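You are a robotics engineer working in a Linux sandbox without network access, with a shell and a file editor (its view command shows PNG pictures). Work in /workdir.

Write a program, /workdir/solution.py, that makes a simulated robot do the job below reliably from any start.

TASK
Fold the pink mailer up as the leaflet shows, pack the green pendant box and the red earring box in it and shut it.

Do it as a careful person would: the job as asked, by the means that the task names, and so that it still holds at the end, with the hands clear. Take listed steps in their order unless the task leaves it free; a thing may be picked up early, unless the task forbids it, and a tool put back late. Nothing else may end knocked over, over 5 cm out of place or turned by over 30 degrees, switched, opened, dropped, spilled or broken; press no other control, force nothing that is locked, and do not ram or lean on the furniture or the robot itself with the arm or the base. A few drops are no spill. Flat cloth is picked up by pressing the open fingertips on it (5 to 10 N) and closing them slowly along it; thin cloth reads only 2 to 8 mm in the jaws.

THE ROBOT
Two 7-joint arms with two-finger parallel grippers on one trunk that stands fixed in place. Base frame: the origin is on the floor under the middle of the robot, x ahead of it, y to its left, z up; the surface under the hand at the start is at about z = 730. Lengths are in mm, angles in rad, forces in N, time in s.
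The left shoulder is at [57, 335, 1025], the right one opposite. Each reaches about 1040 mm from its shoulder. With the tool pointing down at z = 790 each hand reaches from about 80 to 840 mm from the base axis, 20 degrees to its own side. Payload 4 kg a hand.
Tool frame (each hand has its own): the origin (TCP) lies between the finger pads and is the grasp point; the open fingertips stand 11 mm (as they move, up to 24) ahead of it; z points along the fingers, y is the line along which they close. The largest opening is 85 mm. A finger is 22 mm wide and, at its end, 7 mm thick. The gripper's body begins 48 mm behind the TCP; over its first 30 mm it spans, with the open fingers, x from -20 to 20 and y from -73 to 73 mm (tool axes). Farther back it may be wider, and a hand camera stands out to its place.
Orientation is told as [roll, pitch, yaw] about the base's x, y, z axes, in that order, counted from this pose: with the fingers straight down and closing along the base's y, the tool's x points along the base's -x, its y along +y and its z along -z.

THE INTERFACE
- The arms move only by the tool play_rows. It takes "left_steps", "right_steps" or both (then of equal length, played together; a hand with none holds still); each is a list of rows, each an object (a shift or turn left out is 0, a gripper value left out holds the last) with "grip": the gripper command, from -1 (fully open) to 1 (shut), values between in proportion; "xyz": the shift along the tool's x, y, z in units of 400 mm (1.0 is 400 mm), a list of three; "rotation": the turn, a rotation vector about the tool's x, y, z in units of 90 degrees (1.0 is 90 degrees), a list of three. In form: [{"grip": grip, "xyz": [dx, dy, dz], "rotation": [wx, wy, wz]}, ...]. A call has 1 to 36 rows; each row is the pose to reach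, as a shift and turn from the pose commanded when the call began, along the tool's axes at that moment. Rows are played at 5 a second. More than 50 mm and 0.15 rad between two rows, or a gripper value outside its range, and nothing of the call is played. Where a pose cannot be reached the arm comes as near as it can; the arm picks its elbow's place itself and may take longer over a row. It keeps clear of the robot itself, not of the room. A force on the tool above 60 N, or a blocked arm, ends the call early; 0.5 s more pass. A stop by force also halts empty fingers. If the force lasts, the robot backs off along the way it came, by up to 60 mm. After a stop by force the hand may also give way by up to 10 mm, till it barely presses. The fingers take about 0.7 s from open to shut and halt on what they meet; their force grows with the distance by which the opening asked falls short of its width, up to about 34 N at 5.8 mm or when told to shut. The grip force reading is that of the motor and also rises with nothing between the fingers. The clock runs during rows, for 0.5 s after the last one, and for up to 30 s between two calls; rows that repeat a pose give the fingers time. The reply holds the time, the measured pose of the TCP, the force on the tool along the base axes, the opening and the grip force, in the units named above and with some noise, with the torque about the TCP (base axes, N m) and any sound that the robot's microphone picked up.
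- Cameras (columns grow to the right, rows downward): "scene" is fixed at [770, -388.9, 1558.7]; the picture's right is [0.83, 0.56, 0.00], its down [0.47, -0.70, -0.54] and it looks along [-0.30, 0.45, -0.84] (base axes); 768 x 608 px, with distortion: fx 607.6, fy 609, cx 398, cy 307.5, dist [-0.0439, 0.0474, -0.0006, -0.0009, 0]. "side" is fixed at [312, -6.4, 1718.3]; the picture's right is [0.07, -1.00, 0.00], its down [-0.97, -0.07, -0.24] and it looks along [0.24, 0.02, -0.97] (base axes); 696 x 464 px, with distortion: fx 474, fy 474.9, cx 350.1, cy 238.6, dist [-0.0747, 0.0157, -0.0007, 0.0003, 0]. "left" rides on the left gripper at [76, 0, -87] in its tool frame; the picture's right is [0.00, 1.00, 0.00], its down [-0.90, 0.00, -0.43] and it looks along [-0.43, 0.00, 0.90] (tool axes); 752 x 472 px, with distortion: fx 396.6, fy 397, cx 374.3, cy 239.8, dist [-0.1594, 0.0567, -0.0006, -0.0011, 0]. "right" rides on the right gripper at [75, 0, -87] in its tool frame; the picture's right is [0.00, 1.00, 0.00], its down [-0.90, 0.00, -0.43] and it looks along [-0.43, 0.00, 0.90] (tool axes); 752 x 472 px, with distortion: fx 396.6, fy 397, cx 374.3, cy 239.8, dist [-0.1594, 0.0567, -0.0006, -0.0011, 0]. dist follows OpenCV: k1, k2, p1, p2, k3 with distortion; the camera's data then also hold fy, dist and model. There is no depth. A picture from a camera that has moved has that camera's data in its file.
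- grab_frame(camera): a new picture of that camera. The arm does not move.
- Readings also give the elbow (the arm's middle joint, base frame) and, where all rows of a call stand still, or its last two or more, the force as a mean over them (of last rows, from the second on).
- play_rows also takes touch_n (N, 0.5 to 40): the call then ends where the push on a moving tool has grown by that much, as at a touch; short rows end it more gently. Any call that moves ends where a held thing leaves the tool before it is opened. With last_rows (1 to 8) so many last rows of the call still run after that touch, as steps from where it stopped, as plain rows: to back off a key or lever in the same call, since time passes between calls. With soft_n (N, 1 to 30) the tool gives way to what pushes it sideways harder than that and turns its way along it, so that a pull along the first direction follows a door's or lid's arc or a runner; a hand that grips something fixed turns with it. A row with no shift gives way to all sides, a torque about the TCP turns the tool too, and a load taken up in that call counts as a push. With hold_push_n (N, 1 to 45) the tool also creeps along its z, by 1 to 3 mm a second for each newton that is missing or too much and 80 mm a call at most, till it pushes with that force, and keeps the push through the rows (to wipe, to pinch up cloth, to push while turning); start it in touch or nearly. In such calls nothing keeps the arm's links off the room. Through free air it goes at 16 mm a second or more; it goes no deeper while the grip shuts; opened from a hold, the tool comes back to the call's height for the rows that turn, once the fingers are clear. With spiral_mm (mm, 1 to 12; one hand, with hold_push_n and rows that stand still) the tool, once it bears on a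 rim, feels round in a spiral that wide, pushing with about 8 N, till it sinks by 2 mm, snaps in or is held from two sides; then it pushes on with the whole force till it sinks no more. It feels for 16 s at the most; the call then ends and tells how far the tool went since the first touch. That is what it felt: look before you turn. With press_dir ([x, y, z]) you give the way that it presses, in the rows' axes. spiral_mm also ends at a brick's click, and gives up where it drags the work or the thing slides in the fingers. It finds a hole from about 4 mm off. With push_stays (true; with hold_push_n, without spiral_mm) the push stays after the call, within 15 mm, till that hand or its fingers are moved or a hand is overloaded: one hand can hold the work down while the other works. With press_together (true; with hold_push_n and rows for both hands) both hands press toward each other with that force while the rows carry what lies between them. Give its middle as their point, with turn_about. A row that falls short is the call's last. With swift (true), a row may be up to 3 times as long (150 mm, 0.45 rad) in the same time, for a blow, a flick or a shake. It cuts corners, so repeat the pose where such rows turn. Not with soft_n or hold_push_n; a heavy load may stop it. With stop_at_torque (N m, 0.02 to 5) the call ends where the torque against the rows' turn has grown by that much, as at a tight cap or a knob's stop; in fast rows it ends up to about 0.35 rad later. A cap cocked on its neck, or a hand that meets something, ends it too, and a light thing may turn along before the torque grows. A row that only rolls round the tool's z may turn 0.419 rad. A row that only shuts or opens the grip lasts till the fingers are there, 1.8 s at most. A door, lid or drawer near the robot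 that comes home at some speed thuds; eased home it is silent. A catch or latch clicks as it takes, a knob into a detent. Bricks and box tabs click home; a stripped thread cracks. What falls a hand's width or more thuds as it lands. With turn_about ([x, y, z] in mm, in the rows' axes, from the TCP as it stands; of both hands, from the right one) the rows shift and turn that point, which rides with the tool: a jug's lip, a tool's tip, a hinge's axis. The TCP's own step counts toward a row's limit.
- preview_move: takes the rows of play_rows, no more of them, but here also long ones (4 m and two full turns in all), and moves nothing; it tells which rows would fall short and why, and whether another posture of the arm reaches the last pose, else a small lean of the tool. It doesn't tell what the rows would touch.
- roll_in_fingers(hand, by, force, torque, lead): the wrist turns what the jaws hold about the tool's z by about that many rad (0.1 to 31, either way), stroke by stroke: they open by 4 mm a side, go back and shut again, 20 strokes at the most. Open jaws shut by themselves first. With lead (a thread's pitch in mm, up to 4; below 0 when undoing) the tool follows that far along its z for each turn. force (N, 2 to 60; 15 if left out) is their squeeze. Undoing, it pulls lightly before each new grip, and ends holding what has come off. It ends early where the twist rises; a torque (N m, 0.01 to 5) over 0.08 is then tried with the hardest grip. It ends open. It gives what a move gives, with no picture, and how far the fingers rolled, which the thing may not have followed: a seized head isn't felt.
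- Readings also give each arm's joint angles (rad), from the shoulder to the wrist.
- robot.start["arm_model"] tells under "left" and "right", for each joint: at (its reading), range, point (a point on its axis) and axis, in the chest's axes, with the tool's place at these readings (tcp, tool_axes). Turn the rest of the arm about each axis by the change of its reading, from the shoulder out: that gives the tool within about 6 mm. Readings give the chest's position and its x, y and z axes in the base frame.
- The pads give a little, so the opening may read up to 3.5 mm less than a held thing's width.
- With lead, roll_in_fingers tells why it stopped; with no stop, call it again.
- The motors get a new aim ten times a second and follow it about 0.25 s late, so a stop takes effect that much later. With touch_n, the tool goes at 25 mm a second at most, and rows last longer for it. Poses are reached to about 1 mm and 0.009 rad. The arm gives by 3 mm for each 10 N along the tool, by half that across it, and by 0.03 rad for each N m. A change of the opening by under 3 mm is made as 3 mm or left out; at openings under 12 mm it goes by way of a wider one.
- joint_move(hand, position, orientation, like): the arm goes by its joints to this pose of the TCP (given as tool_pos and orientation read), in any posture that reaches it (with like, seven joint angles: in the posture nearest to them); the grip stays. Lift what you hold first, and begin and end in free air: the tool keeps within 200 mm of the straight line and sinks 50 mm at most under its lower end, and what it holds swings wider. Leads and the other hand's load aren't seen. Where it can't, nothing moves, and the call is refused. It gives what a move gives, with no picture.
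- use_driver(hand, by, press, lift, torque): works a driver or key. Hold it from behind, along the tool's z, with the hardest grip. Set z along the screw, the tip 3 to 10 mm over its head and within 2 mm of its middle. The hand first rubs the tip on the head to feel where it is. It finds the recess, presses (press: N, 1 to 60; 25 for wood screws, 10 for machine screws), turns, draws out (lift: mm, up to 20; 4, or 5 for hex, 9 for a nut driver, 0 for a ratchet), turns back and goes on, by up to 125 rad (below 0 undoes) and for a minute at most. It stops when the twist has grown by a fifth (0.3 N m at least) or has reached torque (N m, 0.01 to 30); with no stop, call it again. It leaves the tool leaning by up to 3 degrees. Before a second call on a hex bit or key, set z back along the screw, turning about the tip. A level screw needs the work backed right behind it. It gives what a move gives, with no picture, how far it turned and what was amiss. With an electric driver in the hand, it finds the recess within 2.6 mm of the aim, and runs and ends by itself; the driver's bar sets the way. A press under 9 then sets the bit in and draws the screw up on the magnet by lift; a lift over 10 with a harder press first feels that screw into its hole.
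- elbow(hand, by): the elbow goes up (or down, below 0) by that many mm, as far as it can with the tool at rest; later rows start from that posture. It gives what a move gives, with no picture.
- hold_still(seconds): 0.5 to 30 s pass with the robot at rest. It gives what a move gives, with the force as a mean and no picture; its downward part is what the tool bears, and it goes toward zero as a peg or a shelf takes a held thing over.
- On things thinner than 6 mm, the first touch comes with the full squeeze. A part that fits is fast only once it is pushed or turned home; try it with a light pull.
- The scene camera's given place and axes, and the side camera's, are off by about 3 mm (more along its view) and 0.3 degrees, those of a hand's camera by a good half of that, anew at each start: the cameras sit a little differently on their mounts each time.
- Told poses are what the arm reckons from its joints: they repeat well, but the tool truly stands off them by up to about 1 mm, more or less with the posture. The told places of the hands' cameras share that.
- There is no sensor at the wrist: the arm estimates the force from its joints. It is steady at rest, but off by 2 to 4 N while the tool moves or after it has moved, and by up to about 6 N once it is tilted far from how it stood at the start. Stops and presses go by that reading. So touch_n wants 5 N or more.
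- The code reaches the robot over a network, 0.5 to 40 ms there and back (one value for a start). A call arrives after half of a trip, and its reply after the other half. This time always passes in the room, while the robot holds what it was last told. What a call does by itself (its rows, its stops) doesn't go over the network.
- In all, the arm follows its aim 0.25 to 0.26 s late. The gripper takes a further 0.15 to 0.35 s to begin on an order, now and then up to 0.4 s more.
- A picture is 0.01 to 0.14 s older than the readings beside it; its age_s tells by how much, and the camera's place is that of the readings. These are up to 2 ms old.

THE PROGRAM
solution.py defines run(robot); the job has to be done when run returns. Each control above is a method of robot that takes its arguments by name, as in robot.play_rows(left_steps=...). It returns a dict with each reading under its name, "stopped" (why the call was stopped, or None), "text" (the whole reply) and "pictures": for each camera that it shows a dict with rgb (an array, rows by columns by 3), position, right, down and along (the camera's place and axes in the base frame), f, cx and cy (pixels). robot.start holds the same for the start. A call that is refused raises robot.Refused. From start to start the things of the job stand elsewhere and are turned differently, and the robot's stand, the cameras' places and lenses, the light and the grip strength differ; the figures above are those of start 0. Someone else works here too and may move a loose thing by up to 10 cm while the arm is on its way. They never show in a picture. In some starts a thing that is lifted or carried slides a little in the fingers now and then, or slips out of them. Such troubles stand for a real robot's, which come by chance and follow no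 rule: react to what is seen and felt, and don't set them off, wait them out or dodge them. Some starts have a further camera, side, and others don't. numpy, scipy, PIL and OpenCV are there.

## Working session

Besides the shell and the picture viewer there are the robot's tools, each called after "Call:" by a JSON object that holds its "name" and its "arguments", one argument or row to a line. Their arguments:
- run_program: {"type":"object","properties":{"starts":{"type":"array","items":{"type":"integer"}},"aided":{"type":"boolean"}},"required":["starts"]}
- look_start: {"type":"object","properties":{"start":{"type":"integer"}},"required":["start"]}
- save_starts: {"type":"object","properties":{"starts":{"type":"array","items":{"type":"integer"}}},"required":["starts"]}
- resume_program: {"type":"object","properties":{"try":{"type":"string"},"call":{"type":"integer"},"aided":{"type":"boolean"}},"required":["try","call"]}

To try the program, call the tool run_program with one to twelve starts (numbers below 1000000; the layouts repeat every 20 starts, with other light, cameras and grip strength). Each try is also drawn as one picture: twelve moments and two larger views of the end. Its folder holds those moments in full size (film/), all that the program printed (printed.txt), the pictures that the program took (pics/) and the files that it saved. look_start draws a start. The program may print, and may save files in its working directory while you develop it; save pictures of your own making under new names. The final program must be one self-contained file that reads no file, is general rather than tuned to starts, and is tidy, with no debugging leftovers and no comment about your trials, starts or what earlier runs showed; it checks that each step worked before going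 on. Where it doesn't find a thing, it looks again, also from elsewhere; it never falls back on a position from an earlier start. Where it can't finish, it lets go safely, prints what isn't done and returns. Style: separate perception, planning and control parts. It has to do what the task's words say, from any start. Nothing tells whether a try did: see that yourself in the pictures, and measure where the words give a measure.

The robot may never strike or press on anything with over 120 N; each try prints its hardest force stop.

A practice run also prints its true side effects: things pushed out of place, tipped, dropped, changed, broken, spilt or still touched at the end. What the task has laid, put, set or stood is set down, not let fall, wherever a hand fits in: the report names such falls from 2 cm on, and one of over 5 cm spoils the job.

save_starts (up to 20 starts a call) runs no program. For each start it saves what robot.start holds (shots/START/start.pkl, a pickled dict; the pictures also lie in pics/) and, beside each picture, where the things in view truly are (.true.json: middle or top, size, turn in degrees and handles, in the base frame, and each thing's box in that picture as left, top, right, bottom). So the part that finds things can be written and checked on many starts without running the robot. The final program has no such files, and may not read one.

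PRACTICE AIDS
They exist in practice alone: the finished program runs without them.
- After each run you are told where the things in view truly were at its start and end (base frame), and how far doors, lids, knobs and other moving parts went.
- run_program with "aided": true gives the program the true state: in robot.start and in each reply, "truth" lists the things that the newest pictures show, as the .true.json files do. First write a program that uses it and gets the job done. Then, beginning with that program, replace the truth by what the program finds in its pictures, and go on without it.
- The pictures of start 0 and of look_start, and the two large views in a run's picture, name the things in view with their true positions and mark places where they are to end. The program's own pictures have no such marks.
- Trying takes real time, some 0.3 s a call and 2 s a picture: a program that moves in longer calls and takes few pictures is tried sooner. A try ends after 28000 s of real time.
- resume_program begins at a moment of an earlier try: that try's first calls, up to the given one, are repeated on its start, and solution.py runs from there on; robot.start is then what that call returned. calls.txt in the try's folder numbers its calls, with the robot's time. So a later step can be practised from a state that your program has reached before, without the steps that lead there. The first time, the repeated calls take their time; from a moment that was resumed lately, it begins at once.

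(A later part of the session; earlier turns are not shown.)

```bash
cd /workdir/runs; awk '/===== packing the green/{f=1} /===== packing the red/{f=0} f' 054_start55/log.txt | sed 's/|j[-0-9,]*\]/]/g; s/pack:[0-9]*\///' | grep -v "withdraw.* L\[" | awk '/BOX/{printf "  [%s %s]", $2,$3; next} {printf "\n%s", substr($0,1,135)}' | head -50
```

```text
===== packing the green pendant box
#249 t519 turn_to L[-240,-16,269|1,2,-1|w85] R[241,-25,269|0,-0,-0|w85] 
#250 t521 pick R[235,170,150|-0,-2,0|w70] 
#251 t522 reach_round R[221,171,124|1,-2,0|w70]   [gre 0.7,0.5,-0.1]
#253 t523 reach_round R[219,219,105|0,-2,0|w70] 
#254 t526 touches R[221,225,34|-0,-1,1|w70]   [gre 0.4,0.1,-0.2]
#256 t528 touches R[222,226,5|-1,-0,1|w70] 
#257 t530 pick R[221,227,6|-0,-2,1|w49] 
#258 t531 pick R[222,227,53|-0,-1,-1|w49] 
#259 t534 pack:1542 R[235,-16,52|0,-1,2|w36]  @g111,408,-1 z10 STOP stopped in row 10 (right hand): the held thing left the tool; the c
#260 t534 recover:1199/back_out L[-240,-17,270|1,1,1|w85] 
#261 t536 recover:1199/back_out L[-240,-17,270|1,1,1|w85] 
#262 t536 recover:1199/back_out R[235,-16,50|0,-1,2|w0] 
#263 t538 recover:1199/back_out R[235,-22,124|-0,-0,-1|w14] 
#264 t541 look:1145/views L[-126,-96,292|0,-0,-1|w85] R[128,-25,292|-0,-2,1|w85] 
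  LOOK err 1.5,-1.8,-0.4 sup 0.97  0.1s  [gre None]  [red 1.2,-6.2,0.9]
#267 t542 turn_to L[-239,-17,270|-1,2,-1|w85] R[242,-26,270|0,-1,-0|w85] 
#268 t546 pick R[237,171,150|-1,-2,-0|w72] 
#269 t546 reach_round R[223,170,125|-0,-2,2|w72]   [gre None]
#271 t547 back_out L[-239,-17,270|-0,2,-0|w85] 
#272 t548 back_out L[-239,-17,270|-0,2,-0|w85] 
#273 t549 back_out R[223,170,125|-0,-2,2|w72] 
#274 t552 back_out R[223,140,188|-1,-1,0|w72] 
#275 t554 views L[-126,-26,292|1,2,1|w85] R[128,-26,292|-1,0,-1|w85]   [gre -0.4,-2.9,-0.5]
#280 t555 recover:1199/back_out L[-126,-26,292|2,1,2|w85] 
#281 t556 recover:1199/back_out L[-126,-26,292|2,1,2|w85] 
#282 t557 recover:1199/back_out R[128,-26,292|-1,0,-1|w85] 
#283 t558 recover:1199/back_out R[128,-26,292|-1,0,-1|w85] 
#284 t559 look:1145/views L[-126,-96,292|1,2,-0|w85] R[128,-26,292|-1,-1,-1|w85] 
  LOOK err 1.5,-1.7,-0.4 sup 0.97  0.1s  [gre -0.5,-2.8,-0.5]  [red 1.3,-6.1,1.3]
#287 t562 turn_to L[-239,-17,270|0,1,0|w85] R[241,-26,270|0,0,0|w85] 
#288 t564 pick R[237,-64,150|-0,-2,1|w70] 
#289 t565 reach_round R[235,-65,124|-1,-2,2|w70]   [gre 0.7,0.9,-0.1]
#291 t566 reach_round R[235,-14,106|-1,-1,0|w70] 
#292 t570 touches R[236,-8,35|0,-1,0|w70]   [gre 0.3,0.4,-0.2]
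#294 t572 touches R[235,-7,7|1,-1,1|w70] 
#295 t574 pick R[236,-6,7|0,-1,-0|w49] 
#296 t575 pick R[236,-6,54|-1,-2,-2|w49] 
#297 t576 pack:1542 R[237,-15,54|-0,-1,-1|w49]  @g113,399,-1 z56
  CONFIRM False err 1.5,-1.7,-0.4 n213 m0.97
#300 t579 pack:1544 R[-15,-2,88|1,-2,-1|w49]  @g-138,412,-1 z90 tilt13
#301 t581 set_down R[-29,1,28|0,-2,1|w49]  @g-152,415,-1 z31 tilt13
#302 t582 set_down R[-31,2,16|-0,-2,2|w49]  @g-155,416,-1 z18 tilt13 STOP stopped in row 1 (right hand): the force on the tool changed 
#303 t585 set_down R[-12,-6,99|-0,-1,-2|w55] 
#304 t588 look:1145/views L[-125,-96,292|0,0,1|w85] R[129,-25,291|-2,-2,2|w85] 
  LOOK err 2.3,-1.7,-0.3 sup 0.95  0.1s  [gre 0.8,0.1,-1.1]  [red 1.2,-5.6,1.1]
```

```bash
cd /workdir/dev; wc -l *.py; ls /workdir | head -80
```

```text
    75 a_head.py
    23 ana.py
    99 b_pose.py
    23 c1.py
    14 c10.py
    17 c2.py
    13 c3.py
    10 c4.py
    13 c5.py
    15 c6.py
     4 c7.py
     9 c8.py
    13 c9.py
   324 c_plan.py
    23 cam.py
   187 d_ctl.py
    17 dev_job.py
   111 dev_log.py
    38 dev_truth.py
    89 dry.py
    25 e1.py
    24 e2.py
    38 e3.py
    20 e4.py
    34 e5.py
    14 e6.py
   571 e_steps.py
    14 fitc.py
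    88 geo.py
    15 k1.py
    72 lib0.py
    54 model.py
    88 p_eyes.py
   283 p_see.py
   159 replica.py
     3 s1.py
     3 s2.py
    14 s3.py
     4 sim.py
    15 t1.py
     4 t10.py
     2 t2.py
    10 t3.py
     5 t4.py
    14 t5.py
    14 t6.py
     6 t7.py
     2 t8.py
     7 t9.py
    22 v1.py
    23 x1.py
    18 x2.py
  2782 total
__pycache__
dev
pics
runs
shots
solution.py
start0
view
```

```bash
cd /workdir/dev; cat a_head.py d_ctl.py
```

```text
"""Folds a card mailer, packs two small boxes into it and shuts it.

Lengths are in mm, angles in degrees, forces in N. All work is done in the bench frame: x to the robot's
right, y away from it, z up from the table. The mailer's own frame has the same axes when it lies square
with its lid away from the robot, and its origin under the middle of its floor. A thing's state is a dict
of its place (x, y, yaw) and of how far each of its panels is folded.
"""
import re
from collections import defaultdict, namedtuple
from contextlib import suppress
from functools import partial

import cv2
import numpy as np
from scipy import ndimage
from scipy.spatial.transform import Rotation

TABLE_HEIGHT = 730.0
TO_BENCH = np.array([[0.0, -1.0, 0.0], [1.0, 0.0, 0.0], [0.0, 0.0, 1.0]])
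LEFT, RIGHT = "left", "right"
OTHER = {LEFT: RIGHT, RIGHT: LEFT}
SIGN = {LEFT: -1, RIGHT: 1}
PLACE = ("x", "y", "yaw")


class Mishap(Exception):
    """Something that spoils one go at a step, which can then be begun anew."""


class Trouble(Exception):
    """Something that keeps the job from going on."""


def vec(*values):
    return np.array(values, float)


def cos(degrees):
    return np.cos(np.radians(degrees))


def sin(degrees):
    return np.sin(np.radians(degrees))


def unit(vectors):
    return vectors / np.maximum(np.linalg.norm(vectors, axis=-1, keepdims=True), 1e-9)


def turn(axis, degrees):
    """The rotation by so many degrees about a unit axis."""
    x, y, z = axis
    cross = np.array([[0.0, -z, y], [z, 0.0, -x], [-y, x, 0.0]])
    return np.eye(3) + sin(degrees) * cross + (1 - cos(degrees)) * cross @ cross


def spin(degrees):
    return turn((0, 0, 1), degrees)


def from_base(point):
    return TO_BENCH @ np.asarray(point, float) - vec(0, 0, TABLE_HEIGHT)


def to_base(point):
    return TO_BENCH.T @ (point + vec(0, 0, TABLE_HEIGHT))


def state_at(place, angles=()):
    return defaultdict(float, {**dict(angles), **dict(zip(PLACE, place))})


def place_of(state):
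    return vec(*(state[name] for name in PLACE))


# ---------------------------------------------------------------- control

ROWS_PER_CALL = 36
ARM_GIVE = 0.5
LIGHT_TOUCH = 28.0
USUAL_POSTURE = vec(-55, 45, -105, 110, 28, 62, 90)
HALF_TURN = np.diag([-1.0, 1.0, -1.0])


class Hands:
    """Moves the two hands along poses in the bench frame and keeps their readings."""

    def __init__(self, robot):
        self.robot = robot
        self.reading = robot.start
        self.aim = {hand: self.measured(hand) for hand in SIGN}
        self.unloaded = {}
        self.clicks = 0

    def measured(self, hand):
        turned = Rotation.from_euler("xyz", self.reading[hand + "_orientation"]).as_matrix()
        axes, opening = TO_BENCH @ turned @ HALF_TURN, self.opening(hand)
        tip = from_base(self.reading[hand + "_tool_pos"]) + axes[:, 2] * tip_reach(opening)
        bend, roll = self.posture(hand)[5:]
        return Pose(tip, SIGN[hand] * (roll + 180 * (bend < 0) - MIDDLE_TWIST), opening=opening).turned_to(axes)

    def posture(self, hand):
        return np.degrees(self.reading[hand + "_joint angles"])

    def opening(self, hand):
        return float(np.clip(self.reading[hand + "_width"], 0, FULL_OPENING))

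    def force(self, hand):
        return TO_BENCH @ np.asarray(self.reading[hand + "_ft_force"], float)

    def reached(self, hand):
        """The hand's aim, moved to where the hand is."""
        aim, real = self.aim[hand], self.measured(hand)
        tip = real.tcp + real.axes[:, 2] * tip_reach(aim.opening)
        return real.but(tip=tip, opening=aim.opening, squeeze=aim.squeeze)

    def resync(self, hand):
        self.aim[hand] = self.reached(hand)

    def settle(self):
        """With both hands in free air, makes up for any offset that they have from their aims."""
        goals = dict(self.aim)
        for hand, goal in goals.items():
            real = self.reached(hand)
            if np.linalg.norm(real.tip - goal.tip) > 2 or np.abs(real.axes - goal.axes).max() > sin(1):
                self.resync(hand)
        if any(self.aim[hand] is not goal for hand, goal in goals.items()):
            self.move_both({hand: [goal] for hand, goal in goals.items()})

    def unwind(self, hand):
        """If the arm's shoulder or wrist has turned over, where its joints soon come to their ends, takes
        the hand high up and the arm back into its usual posture."""
        if np.abs(self.posture(hand) - USUAL_POSTURE)[:6].max() < 70:
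            return
        start, high = self.aim[hand], self.aim[hand].at_height(400)
        self.move(hand, high)
        orientation = Rotation.from_matrix(TO_BENCH.T @ high.axes @ HALF_TURN).as_euler("xyz")
        with suppress(self.robot.Refused):
            self.note(self.robot.joint_move(hand=hand, position=to_base(high.tcp).tolist(), orientation=orientation.tolist(),
                                            like=np.radians(USUAL_POSTURE).tolist()))
        self.move(hand, start)

    def note(self, reply):
        self.reading = reply
        self.clicks += sum(line.count("click") for line in reply["text"].splitlines() if line.startswith("heard"))

    def rows(self, hand, poses):
        tcp, axes = self.aim[hand].tcp, self.aim[hand].axes
        return [{"xyz": (axes.T @ (pose.tcp - tcp) / 400).tolist(),
                 "rotation": (Rotation.from_matrix(axes.T @ pose.axes).as_rotvec() / (np.pi / 2)).tolist(),
                 "grip": 1.0 if pose.squeeze else float(np.clip(1 - 2 * pose.opening / FULL_OPENING, -1, 1))}
                for pose in poses]

    def call(self, batch, options):
        """One call of the robot; tells why it was stopped, or None."""
        steps = {hand + "_steps": self.rows(hand, poses) for hand, poses in batch.items()}
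        try:
            self.note(self.robot.play_rows(**steps, **options))
        except self.robot.Refused as refusal:
            raise Mishap(f"a move was refused ({refusal})") from refusal
        self.aim.update({hand: poses[-1] for hand, poses in batch.items()})
        if self.reading["stopped"]:
            for hand in SIGN:
                self.resync(hand)
        elif "hold_push_n" in options or "hand out of reach" in self.reading["text"]:
            for hand in batch:
                self.resync(hand)
        return self.reading["stopped"]

    def play(self, poses, carrying=False, firm=False, **options):
        """Plays equally long lists of poses, one for each moving hand. Card that shifts in the fingers ends
        nothing, unless a thing is being carried, and a touch that was asked for just ends the move. Only
        a firm move may end with more than a light touch."""
        size = min(ROWS_PER_CALL, len(next(iter(poses.values()))))
        bearing = {hand: [self.aim[hand]] for hand in self.unloaded if hand not in poses}
        stopped = self.call({hand: some[:size] for hand, some in poses.items()}, options)
        if stopped and "as much as was asked" in stopped:
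            return
        if stopped and (carrying or "left the tool" not in stopped):
            raise Mishap(stopped.split(";")[0])
        if stopped:
            size = int(re.search(r"row (\d+)", stopped + " row 1")[1]) - 1
            if bearing:
                self.move_both(bearing, pace=10, firm=True)
        elif "hold_push_n" not in options and any(np.linalg.norm(self.aim[hand].tip - some[size - 1].tip) > 25 for hand, some in poses.items()):
            raise Mishap("a pose is out of reach")
        if not firm and any(np.linalg.norm(self.force(hand)) > LIGHT_TOUCH for hand in poses):
            raise Mishap("a hand met something")
        rest = {hand: some[size:] for hand, some in poses.items() if some[size:]}
        if rest:
            self.move_both(rest, carrying=carrying, firm=firm, **options)

    def move_both(self, ways, pace=45.0, turning=8.0, **options):
        """Takes each hand through its list of poses, in step, by at most pace mm and turning degrees a row."""
        last = {hand: self.aim[hand] for hand in ways}
        poses = {hand: [] for hand in ways}
        for index in range(max(len(way) for way in ways.values())):
            goal = {hand: way[min(index, len(way) - 1)] for hand, way in ways.items()}
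            count = max(rows_between(last[hand], goal[hand], pace, turning) for hand in ways)
            for hand in ways:
                poses[hand] += [last[hand].toward(goal[hand], (row + 1) / count) for row in range(count)]
            last = goal
        self.play(poses, **options)

    def move(self, hand, *way, **options):
        self.move_both({hand: way}, **options)

    def touches(self, hand, *way):
        """Goes slowly along the way; tells whether the hand was stopped by a touch."""
        self.move(hand, *way, touch_n=9)
        return bool(self.reading["stopped"])

    def press(self, hand, force):
        """From just over a surface, bears on it with that force and with next to none along it."""
        self.unloaded[hand] = self.aim[hand]
        wanted = self.force(hand) + vec(0, 0, force)
        shift = vec(*unit((SHOULDER[hand] - self.aim[hand].tip)[:2]) * 0.11 * force, -2 - 0.38 * force)
        for _ in range(4):
            self.move(hand, *[self.aim[hand].shifted(*shift)] * 2, pace=8, firm=True)
            shift = (self.force(hand) - wanted) * ARM_GIVE
            if np.linalg.norm(shift) < 2:
                break

    def drag(self, hand, x, y):
        """Takes a pressing hand along the table."""
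        self.unloaded[hand] = self.unloaded[hand].shifted(x, y)
        self.move(hand, self.aim[hand].shifted(x, y), pace=8, firm=True)

    def ease(self, hand):
        """Ends a press."""
        self.move(hand, *[self.unloaded.pop(hand)] * 2, pace=14)

    def push_along(self, hand, poses, direction, force):
        """Follows poses while pushing that way with a steady force, then backs off."""
        self.play({hand: poses}, hold_push_n=force, press_dir=(self.aim[hand].axes.T @ direction).tolist())
        self.move(hand, self.aim[hand].shifted(*-direction * (ARM_GIVE * force + 12)), pace=10)
        self.resync(hand)

    def back_out(self, hand):
        """Lets go of what the hand presses or holds, setting a box down first, and draws it back."""
        self.unloaded.pop(hand, None)
        self.move(hand, self.reached(hand), pace=15, firm=True)
        if self.aim[hand].squeeze and self.opening(hand) > 30:
            self.move(hand, self.aim[hand].at_height(3), touch_n=5, firm=True)
        pose = self.aim[hand]
        free = pose.but(opening=min(self.opening(hand) + 14, FULL_OPENING), squeeze=False) if pose.squeeze else pose
        self.move(hand, free, free, free.backed(np.clip(260 - free.tip[2], 0, 70)), pace=15)

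    def wait(self, seconds):
        self.note(self.robot.hold_still(seconds=seconds))


def rows_between(start, end, pace, turning):
    shift, tilt = np.linalg.norm(end.tip - start.tip), np.linalg.norm(end.lean - start.lean)
    twist, spread = abs(end.twist - start.twist), abs(end.opening - start.opening)
    if shift + tilt + spread < 1e-6:
        return max(1, int(np.ceil(twist / 22)))
    angle = np.hypot(twist + tilt * np.radians(np.linalg.norm(start.lean + end.lean)) / 4 * (twist > 0), tilt)
    swing = (shift + 24 * np.radians(tilt) + spread / 5) / 48
    return max(1, int(np.ceil(max(shift / pace, swing, angle / turning) - 1e-6)))
```

```bash
cd /workdir/dev; cat b_pose.py c_plan.py
```

```text
# ---------------------------------------------------------------- planning: hand poses and reach

DOWN = np.array([[0.0, -1.0, 0.0], [-1.0, 0.0, 0.0], [0.0, 0.0, -1.0]])
FULL_OPENING = 85.0
MIDDLE_TWIST = 137.0
SHOULDER = {LEFT: vec(-335, 57, 295), RIGHT: vec(335, 57, 295)}


def tip_reach(opening):
    """How far the fingertips stand ahead of the TCP."""
    return np.sqrt(57.15 ** 2 - (opening / 2 - 5.7) ** 2) - 32.9


def leaning(lean):
    size = np.hypot(*lean)
    return turn((-lean[1] / size, lean[0] / size, 0), size) if size > 1e-6 else np.eye(3)


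class Pose:
    """A hand's pose, told by the point between its fingertips.

    twist: the turn about the fingers; at 0 they close along x and the camera is on the robot's side.
    lean: the way (x, y) in which the hand's body leans from upright, as long as the angle.
    opening: the gap between the fingers; with squeeze they are told to shut on a thing that wide.
    """

    def __init__(self, tip, twist, lean=(0, 0), opening=0.0, squeeze=False):
        self.tip, self.twist, self.lean = vec(*tip), float(twist), vec(*lean)
        self.opening, self.squeeze = float(opening), squeeze

    @property
    def axes(self):
        return leaning(self.lean) @ spin(self.twist) @ DOWN

    @property
    def tcp(self):
        return self.tip - self.axes[:, 2] * tip_reach(self.opening)

    def but(self, **changes):
        return Pose(**{**vars(self), **changes})

    def turned_to(self, axes):
        body = -axes[:, 2]
        lean = unit(body[:2]) * np.degrees(np.arctan2(np.hypot(*body[:2]), body[2]))
        upright = leaning(lean).T @ axes @ DOWN.T
        twist = np.degrees(np.arctan2(upright[1, 0], upright[0, 0]))
        return self.but(twist=nearest_turn(twist, self.twist), lean=lean)

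    def swung(self, degrees):
        """Turned about the line along which the fingers close."""
        return self.turned_to(self.axes @ turn((0, 1, 0), degrees))

    def shifted(self, x=0.0, y=0.0, z=0.0):
        return self.but(tip=self.tip + vec(x, y, z))

    def at_height(self, z):
        return self.but(tip=(*self.tip[:2], z))

    def backed(self, distance):
        return self.but(tip=self.tip - distance * self.axes[:, 2])

    def mirrored(self, sign):
        """The right hand's pose as it is for sign 1, the left hand's counterpart for sign -1."""
        return self.but(tip=self.tip * (sign, 1, 1), twist=self.twist * sign, lean=self.lean * (sign, 1))

    def toward(self, other, share):
        def mix(name):
            return getattr(self, name) * (1 - share) + getattr(other, name) * share
        return Pose(mix("tip"), mix("twist"), mix("lean"), mix("opening"), other.squeeze)


def nearest_turn(angle, middle):
    return (angle - middle + 180) % 360 - 180 + middle


def in_range(hand, twist):
    """The same twist within the turns that this hand's wrist can make."""
    return nearest_turn(twist, -MIDDLE_TWIST * SIGN[hand])


def placed(hand, pose, place):
    """A pose in the frame of a thing at the place (x, y, yaw) as that hand's pose in the bench frame."""
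    x, y, yaw = place
    turned = spin(yaw)
    return pose.but(tip=turned @ pose.tip + vec(x, y, 0), twist=in_range(hand, pose.twist + yaw),
                    lean=turned[:2, :2] @ pose.lean)


def reach_margin(hand, pose):
    """How far the pose is from where the arm is stretched or doubled up, or the hand meets the robot's stand."""
    distance = np.linalg.norm(pose.tcp - 310 * pose.axes[:, 2] - SHOULDER[hand])
    return min(distance - 240, 735 - distance, (pose.tcp - 110 * pose.axes[:, 2])[1] - 185)


def easiest(options, poses_of):
    """The first option for which all (hand, pose) are well within reach, or else the one nearest to that."""
    return max(options, key=lambda option: min(35, *(reach_margin(hand, pose) for hand, pose in poses_of(option))))


# ---------------------------------------------------------------- planning: where to work

BLANK_ROOM = ((-220, 220, -55, 55), (-128, 128, -85, 205), (-68, 68, 0, 280))
FLAT_ROOM = ((-240, 240, 0, 70), (-130, 130, 0, 260))
FOLDING_ROOM = ((-255, 255, -32, 90), (-130, 130, 0, 200))
HANDS_ROOM = ((-262, 262, -85, 60), (-190, 190, 0, 100), (-150, 150, 0, 190))
BOX_ROOM = ((-50, 50, -45, 45),)


def within(rooms, x, y, margin=0.0):
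    """Whether (x, y) lies in one of the rooms, each a place and rectangles (left, right, near, far) about it."""
    inside = False
    for (middle_x, middle_y, yaw), rectangles in rooms:
        across, along = np.tensordot(spin(-yaw)[:2, :2], [x - middle_x, y - middle_y], 1)
        for left, right, near, far in rectangles:
            inside = inside | (left - margin < across) & (across < right + margin) & (near - margin < along) & (along < far + margin)
    return inside


def free_place(clutter, room, cost):
    """The cheapest place on the map that has the room free around it, and some more if it can be had."""
    x, y = np.meshgrid(*[np.arange(-55, 56) * CELL] * 2)
    weights = sum(weight * within([((0, 0, 0), room)], x, y, margin) for margin, weight in ((0, 1), (15, 0.3), (30, 0.1), (55, 0.02)))
    overlap = cv2.filter2D(clutter, -1, weights)
    best = np.argmin(cost + 12 * overlap)
    return vec(MAP_X.flat[best], MAP_Y.flat[best], 0)


def work_places(clutter):
    """Where the blank is to lie while its lid is still flat, and where it is folded after that."""
    folding = free_place(clutter, FOLDING_ROOM, np.hypot(MAP_X + 30, MAP_Y - 414 + 0.05 * MAP_X))
    return free_place(clutter, FLAT_ROOM, np.hypot(MAP_X - folding[0], MAP_Y - 380)), folding


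def rooms_needed(mailer, flat_place, folding_place):
    """The parts of the table that the mailer and the hands will still take up."""
    rooms = [(folding_place, HANDS_ROOM)]
    if mailer["back wall"] < 45:
        rooms += [(place, BLANK_ROOM) for place in np.linspace(place_of(mailer), flat_place, 6)]
    return rooms


def parking_place(clutter, rooms, place, others):
    """A free place for a box, to the right of the mailer and not far behind it."""
    x, y, _ = rooms[0][0]
    barred = within(rooms, MAP_X, MAP_Y, 65) | within([(other, BOX_ROOM) for other in others], MAP_X, MAP_Y, 40)
    barred |= (MAP_X < x) | (np.hypot(MAP_X - SHOULDER[RIGHT][0], MAP_Y - SHOULDER[RIGHT][1]) > 690)
    return free_place(clutter, BOX_ROOM, np.hypot(MAP_X - place[0], MAP_Y - min(place[1], y + 150)) + 1000 * barred)


# ---------------------------------------------------------------- planning: the hands' ways
# They are told in the mailer's frame and for the right hand; the left one takes their mirror images.

HALF_FINGER = 11.0
WALL_HINGE, WALL = 54.0, 64.0
SIDE_HINGE, SIDE, SIDE_Y = 83.0, 65.2, -4.0
LID_HINGE, LID, WING_HINGE = vec(55.4, 66.3), 104.6, 71.5
UPRIGHT, OVERBEND = 91.5, 157.0
OVER_WALLS, CARRYING_HEIGHT = 100.0, 54.0


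def lookout(twist=-30.0):
    """From here the hand's camera sees the whole mailer."""
    return Pose((127, -24, 292), twist, (26, -1), FULL_OPENING)


def low_lookout():
    """From here a lid that is not quite down shows over the far side's top."""
    return Pose((200, -10, 150), -30, (55, -1), FULL_OPENING)


def aside():
    """Where a hand waits and watches while the other one works."""
    return Pose((240, -24, 270), -50, (35, -1), FULL_OPENING)


def edge_lifts(hinge, length):
    """Two ways of an upright finger's face, as (distance from the floor's middle, height). On the first it
    is pushed against the edge of a flat panel and takes it up by friction, far enough to leave it ajar.
    On the second it meets the edge from lower down and stays under it."""
    first = [(hinge + 3 + length * cos(angle), length * sin(angle)) for angle in [0] * 6 + list(range(3, 37, 3))]
    second = [(hinge + length + 8, 0), (hinge + length - 6, 0)]
    return first, second + [(hinge + (length - 6) * cos(angle), length * sin(angle) - 12) for angle in (18, 26, 34, 42)]


def on_wall(angle, radius=50.0):
    """(distance from the floor's middle, height) of a point on the outside of a wall folded that far."""
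    return (WALL_HINGE + radius * cos(angle) + CARD / 2 * sin(angle),
            CARD / 2 + radius * sin(angle) - CARD / 2 * cos(angle))


def face_at(way_in, x, along, height, lean=0.0, side_lean=0.0):
    """Shut fingers outside the front (way_in 1) or the back (-1) wall, with their leading corner there."""
    pose = Pose((x, -way_in * along, height), -180, (side_lean, -way_in * lean))
    return pose.but(tip=pose.tip - way_in * HALF_FINGER * pose.axes[:, 0])


def front_lifting_ways(side_lean):
    """The ways that take up the front wall's edge and that fold the wall."""
    first, second = ([face_at(1, -26, along, height + 7 * abs(sin(side_lean)), side_lean=side_lean) for along, height in way]
                     for way in edge_lifts(WALL_HINGE, WALL))
    away = side_lean + 12 if side_lean < 0 else max(side_lean, 12)
    push = [face_at(1, -26, 84, 36, side_lean=(side_lean + away) / 2), face_at(1, -26, 68, 44, side_lean=away)]
    fold = push + [face_at(1, -26, *on_wall(angle), side_lean=away) for angle in (90, 104, 118)]
    return first, second, fold


def blank_hold():
    return Pose((38, 32, 5), -180, (32, 6))


def front_pinch(floor, wall, swing, sunk=0.0):
    """The hand on the front wall, with the floor raised about its back edge and the wall at that angle to
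    the table. It is swung toward its own side by so much."""
    hinge = vec(WALL_HINGE, CARD / 2) + (2 * WALL_HINGE - sunk) * vec(-cos(floor), sin(floor))
    y, z = hinge + 33 * vec(-cos(wall), sin(wall))
    return Pose((30, y, z), -90, (0, wall - 90), CARD, squeeze=True).swung(swing)


def tipping_ways(swing):
    """The pinching hand's ways that tip the floor up over the held lid, that ease it back and lay it down."""
    def way(*steps):
        return [front_pinch(floor, wall, swing, sunk) for floor, wall, sunk in steps]
    over = way((15, 85, 0), (30, 92, 0), (45, 99, 0.5), (60, 106, 1), (75, 112, 1.5), (90, 116, 2), (102, 118, 2), (115, 120, 2))
    down = way(*[(floor, 110, 0) for floor in (52, 39, 26, 13, 0, 0, 0, 0, 0, 0)], (0, 96, 0), (0, 84, 0))
    return over, over[-2:3:-1] + way((66, 110, 0)), down


def lid_hold():
    return Pose((50, 190, 5), -180, (30, 4))


def side_hold():
    """Open fingertips on the flat side, outside the sweep of the ears."""
    return Pose((143, 0, 8), -270, (27, 0), 76)


def overbending_way(way_in, side_lean, last):
    """The way that folds the front (way_in 1) or the back (-1) wall far beyond upright."""
    leans = (0,) * 7 if way_in > 0 else (32, 32, 28, 20, 12, 5, 0)
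    way = [face_at(way_in, -45, *on_wall(angle), lean=lean, side_lean=side_lean)
           for angle, lean in zip((52, 75, 90, 105, 120, 135, last), leans)]
    return way if way_in > 0 else way[2:]


def behind_flap(wall, side_lean):
    """The fingers behind the end of the lid's flap, which lies in line with the back wall at that angle."""
    lean, (along, height) = np.interp(wall, (60, 96), (-10, 32)), on_wall(wall, 226)
    inward = 24 * min(sin(lean) / cos(lean), cos(wall) / sin(wall))
    return face_at(-1, -45, along - inward, height - 24, lean, side_lean)


def ways_to_walls(side_lean, back_wall):
    """The ways from above to the outside of the front wall, to behind the leaning lid, from there down to
    the back wall, and out again. The lid is set upright by its end, so that nothing catches its edge."""
    def way(way_in, *steps):
        return [face_at(way_in, -45, *step, side_lean=side_lean) for step in steps]
    arc = [behind_flap(wall, side_lean) for wall in np.linspace(back_wall - 9, 96, 7)]
    return (way(1, (120, OVER_WALLS), (120, 30)),
            way(-1, (-50, 255)) + [arc[0].at_height(255), arc[0]],
            arc + way(-1, (44, 110, 32)),
            way(-1, (90, 60, 28), (130, 80, 25), (165, 200, 0)) + [Pose((140, 110, 265), -180, (26, -10))])


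def floor_hold_way():
    """The way of shut fingers onto the floor. They lean away from the other side and keep off the lid."""
    return [Pose((34, y, z), -270, (17, -1)) for y, z in ((-24, OVER_WALLS), (-24, 40), (-7, 4))]


def squaring_way():
    """The way under the wing to the end of the back wall, which is pushed upright."""
    return [Pose((x, y, z), 0, (48, 14)) for x, y, z in ((155, 94, 30), (70, 94, 40), (70, 61, 40))]


def ear_way(way_in, last):
    """The way round the hinge of the front (way_in 1) or the back (-1) ear."""
    way = []
    for angle in np.linspace(-50, last, 13):
        x, y = vec(80, -56) + 33 * vec(cos(angle), sin(angle))
        x, y = vec(x, y) + np.hypot(7 * sin(angle), 12 * cos(angle)) * vec(sin(angle), -cos(angle))
        swing = np.interp(angle, (20, 150), (4, 8) if way_in > 0 else (0, 12))
        way.append(Pose((x, way_in * y, 14), 0, (48, way_in * swing)))
    return way


def side_lifting_ways():
    """The ways that take up the flat side's end, that raise the whole side and that leave it."""
    def face(x, z):
        return Pose((x + HALF_FINGER, 0, z), -90)
    first, second = ([face(*point) for point in way] for way in edge_lifts(152, 65))
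    arc = [face(SIDE_HINGE + 104 * cos(angle), 104 * sin(angle)) for angle in (36, 48, 60, 72, 84, 93)]
    return first, second, [face(183, 47)] + arc, [arc[3], face(190, 100), face(204, 140).but(lean=(15, 0))]


def strip_clamp(outer, lean, opening=CARD, out=3.0, push=0.0):
    """The hand over the narrow strip between the outer and the inner wall, with the outer one raised that far."""
    x, z = vec(SIDE_HINGE, CARD / 2) + (SIDE - push) * vec(cos(outer), sin(outer)) + out * vec(sin(lean), cos(lean))
    return Pose((x, SIDE_Y, z), 0, (lean, -2), opening, squeeze=opening == CARD)


def straddle(inner, outer):
    """The hand with its pads' ends at these two points (x, z)."""
    across = vec(*inner) - vec(*outer)
    x, z = (vec(*inner) + vec(*outer)) / 2
    return Pose((x, SIDE_Y, z), 0, (np.degrees(np.arctan2(across[1], -across[0])), -3), np.linalg.norm(across))


def rolling_way():
    """The way from outside the half-raised side until the fingers hang on both sides of it."""
    return [straddle(inner, outer) for inner, outer in (
        ((150, 88), (173, 49)), ((100, 84), (122, 44)), ((78, 92), (100, 52)), ((60, 92), (84.5, 54)),
        ((42, 78), (84.5, 46)), ((42, 52), (84.5, 36)), ((48, 36), (84.5, 30)), ((52, 22), (84.3, 22)),
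        ((52, 10), (84.3, 10)))]


def side_squeeze(opening, height=10.0):
    """The hand round the rolled side, with its outer pad flat on the outer wall."""
    return Pose((84.3 - opening / 2, SIDE_Y, height), 0, (0, -3), opening, squeeze=opening < 10)


def over_side():
    return Pose((175, SIDE_Y, 125), 0, (30, -3), 45)


def wall_hold():
    """The hand on the upright front wall, leaning away from the other side."""
    return Pose((36, -WALL_HINGE, 34), -270, (15, 0), CARD, squeeze=True)


def box_grip(box, lean):
    """The hand round a box, in the box's own frame."""
    return Pose((0, 0, 7), 0, (0, -lean), box.width, squeeze=True)


def box_drag(box, place):
    """Shut fingers just over a box's top, leaning toward their shoulder."""
    return Pose((*place[:2], box.height + 8), 0, (15, -25))


def grip_turn(box, place, clutter, others):
    """The yaw at which the right hand has most room to take a box."""
    def crowding(yaw):
        return taken[within([((*place[:2], yaw), ((-90, 90, -25, 25),))], MAP_X, MAP_Y)].sum() + abs(yaw) / 30

    taken = clutter + within([(other, ((-25, 25, -25, 25),)) for other in others], MAP_X, MAP_Y)
    period = 90 if box.width == box.length else 180
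    return min([yaw for yaw in place[2] % period + np.arange(-360, 90, period) if -135 <= yaw < 45], key=crowding)


def packing_way(grip, side):
    """That grip's way from beside the mailer to its floor, on the left (side -1) or the right (1). The hand
    is tilted toward the middle so that its links pass over the side wall."""
    tilt = 13
    tilted = grip.turned_to(turn((0, 1, 0), -tilt * side) @ grip.axes)
    berth = tilted.but(tip=(33.5 * side, 3, CARD + grip.opening / 2 * sin(tilt) + grip.tip[2]))
    over = berth.shifted(-17 * side, -4, 73)
    return [grip.but(tip=(235, -12, CARRYING_HEIGHT)), grip.but(tip=(150, -12, OVER_WALLS)), over.shifted(y=-10, z=12), over, berth]


def along_lid(lid, distance, flap=None, beyond=0.0):
    """(y, z) on the outside of the lid, raised that far, or of the flap, folded that far."""
    point = LID_HINGE + distance * vec(-cos(lid), sin(lid))
    slope = lid if flap is None else lid - flap
    return point + beyond * vec(-cos(slope), sin(slope)) + CARD / 2 * vec(sin(slope), cos(slope))


def lid_clamp(opening=CARD):
    """The hand on the upright lid, reaching in over the flat wing."""
    y, z = along_lid(UPRIGHT, 51) - vec(CARD / 2, 0)
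    return Pose((55, y, z), -270, (48, 1), opening, squeeze=opening == CARD)


def flap_way(last):
    """The way over the top of the upright lid, folding the flap."""
    way = []
    for angle in np.linspace(-14, last, 10):
        normal = vec(sin(UPRIGHT - angle), cos(UPRIGHT - angle))
        y, z = along_lid(UPRIGHT, LID, angle, 40) + 6.8 * abs(normal[0]) * normal
        way.append(Pose((0, y, z + 4), -90, (20, 0)))
    return way


def wing_way(give, last):
    """The way round the wing's hinge. The lid gives way to the push by that much."""
    way = []
    for angle in np.linspace(-22, last, 10):
        x, y = vec(WING_HINGE, 56.8) + 38 * vec(cos(angle), -sin(angle))
        x, y = vec(x, y) + (2 + np.hypot(5 * sin(angle), 7 * cos(angle))) * vec(sin(angle), cos(angle))
        y += give * np.interp(angle, (0, 40, 80, 140), (0, -0.7, 0, 1))
        way.append(Pose((x, y, 110), -90, (62, np.interp(angle, (40, 160), (0, -22)))))
    return way


def load_hold_way():
    """The way under the flap onto the box that lies on the hand's side of the mailer."""
    return [Pose(tip, -270, (4, lean)) for tip, lean in (
        ((150, -55, 90), 0), ((32, -50, 82), -10), ((32, -24, 74), -12), ((32, -14, 45), -12), ((32, -5, 26), -12))]


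def backstop():
    """Shut fingers against the back wall."""
    return Pose((0, 66, 36), -180, (35, 28))


def lid_straddle(lid, flap, beyond=36.0):
    """The hand with its front pad's end on the flap. Once the lid is low the other one bears on it."""
    opening = 48.0
    lean = max(0.0, np.degrees(np.arcsin((beyond * sin(flap) + CARD / 2) / opening)) - lid)
    y, z = along_lid(lid, LID, flap, beyond) + opening / 2 * vec(cos(lean), sin(lean))
    return Pose((8, y, z), -270, (6, -lean), opening)


def lid_press(lid, lean, opening):
    """The hand with its back finger's end on the lid and the other finger clear of the flap."""
    y, z = along_lid(lid, 52) - opening / 2 * vec(cos(lean), sin(lean))
    return Pose((8, y, z), -270, (6, -lean), opening)


def shutting_ways(lid):
    """The ways that lower the lid from that angle, that tuck the flap in, and that press the lid home."""
    lower = [lid_straddle(angle, 80) for angle in np.linspace(lid - 1.5, min(62, lid - 2), 4)]
    tuck = [lid_straddle(*step) for step in ((52, 90), (46, 106), (40, 120), (33, 124), (26, 122), (20, 116), (14, 116, 24))]
    return lower, tuck, [lid_press(*step) for step in ((11, 9, 62), (7, 5, 75), (2, 0, 85), (-7, -4, 85))]
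```

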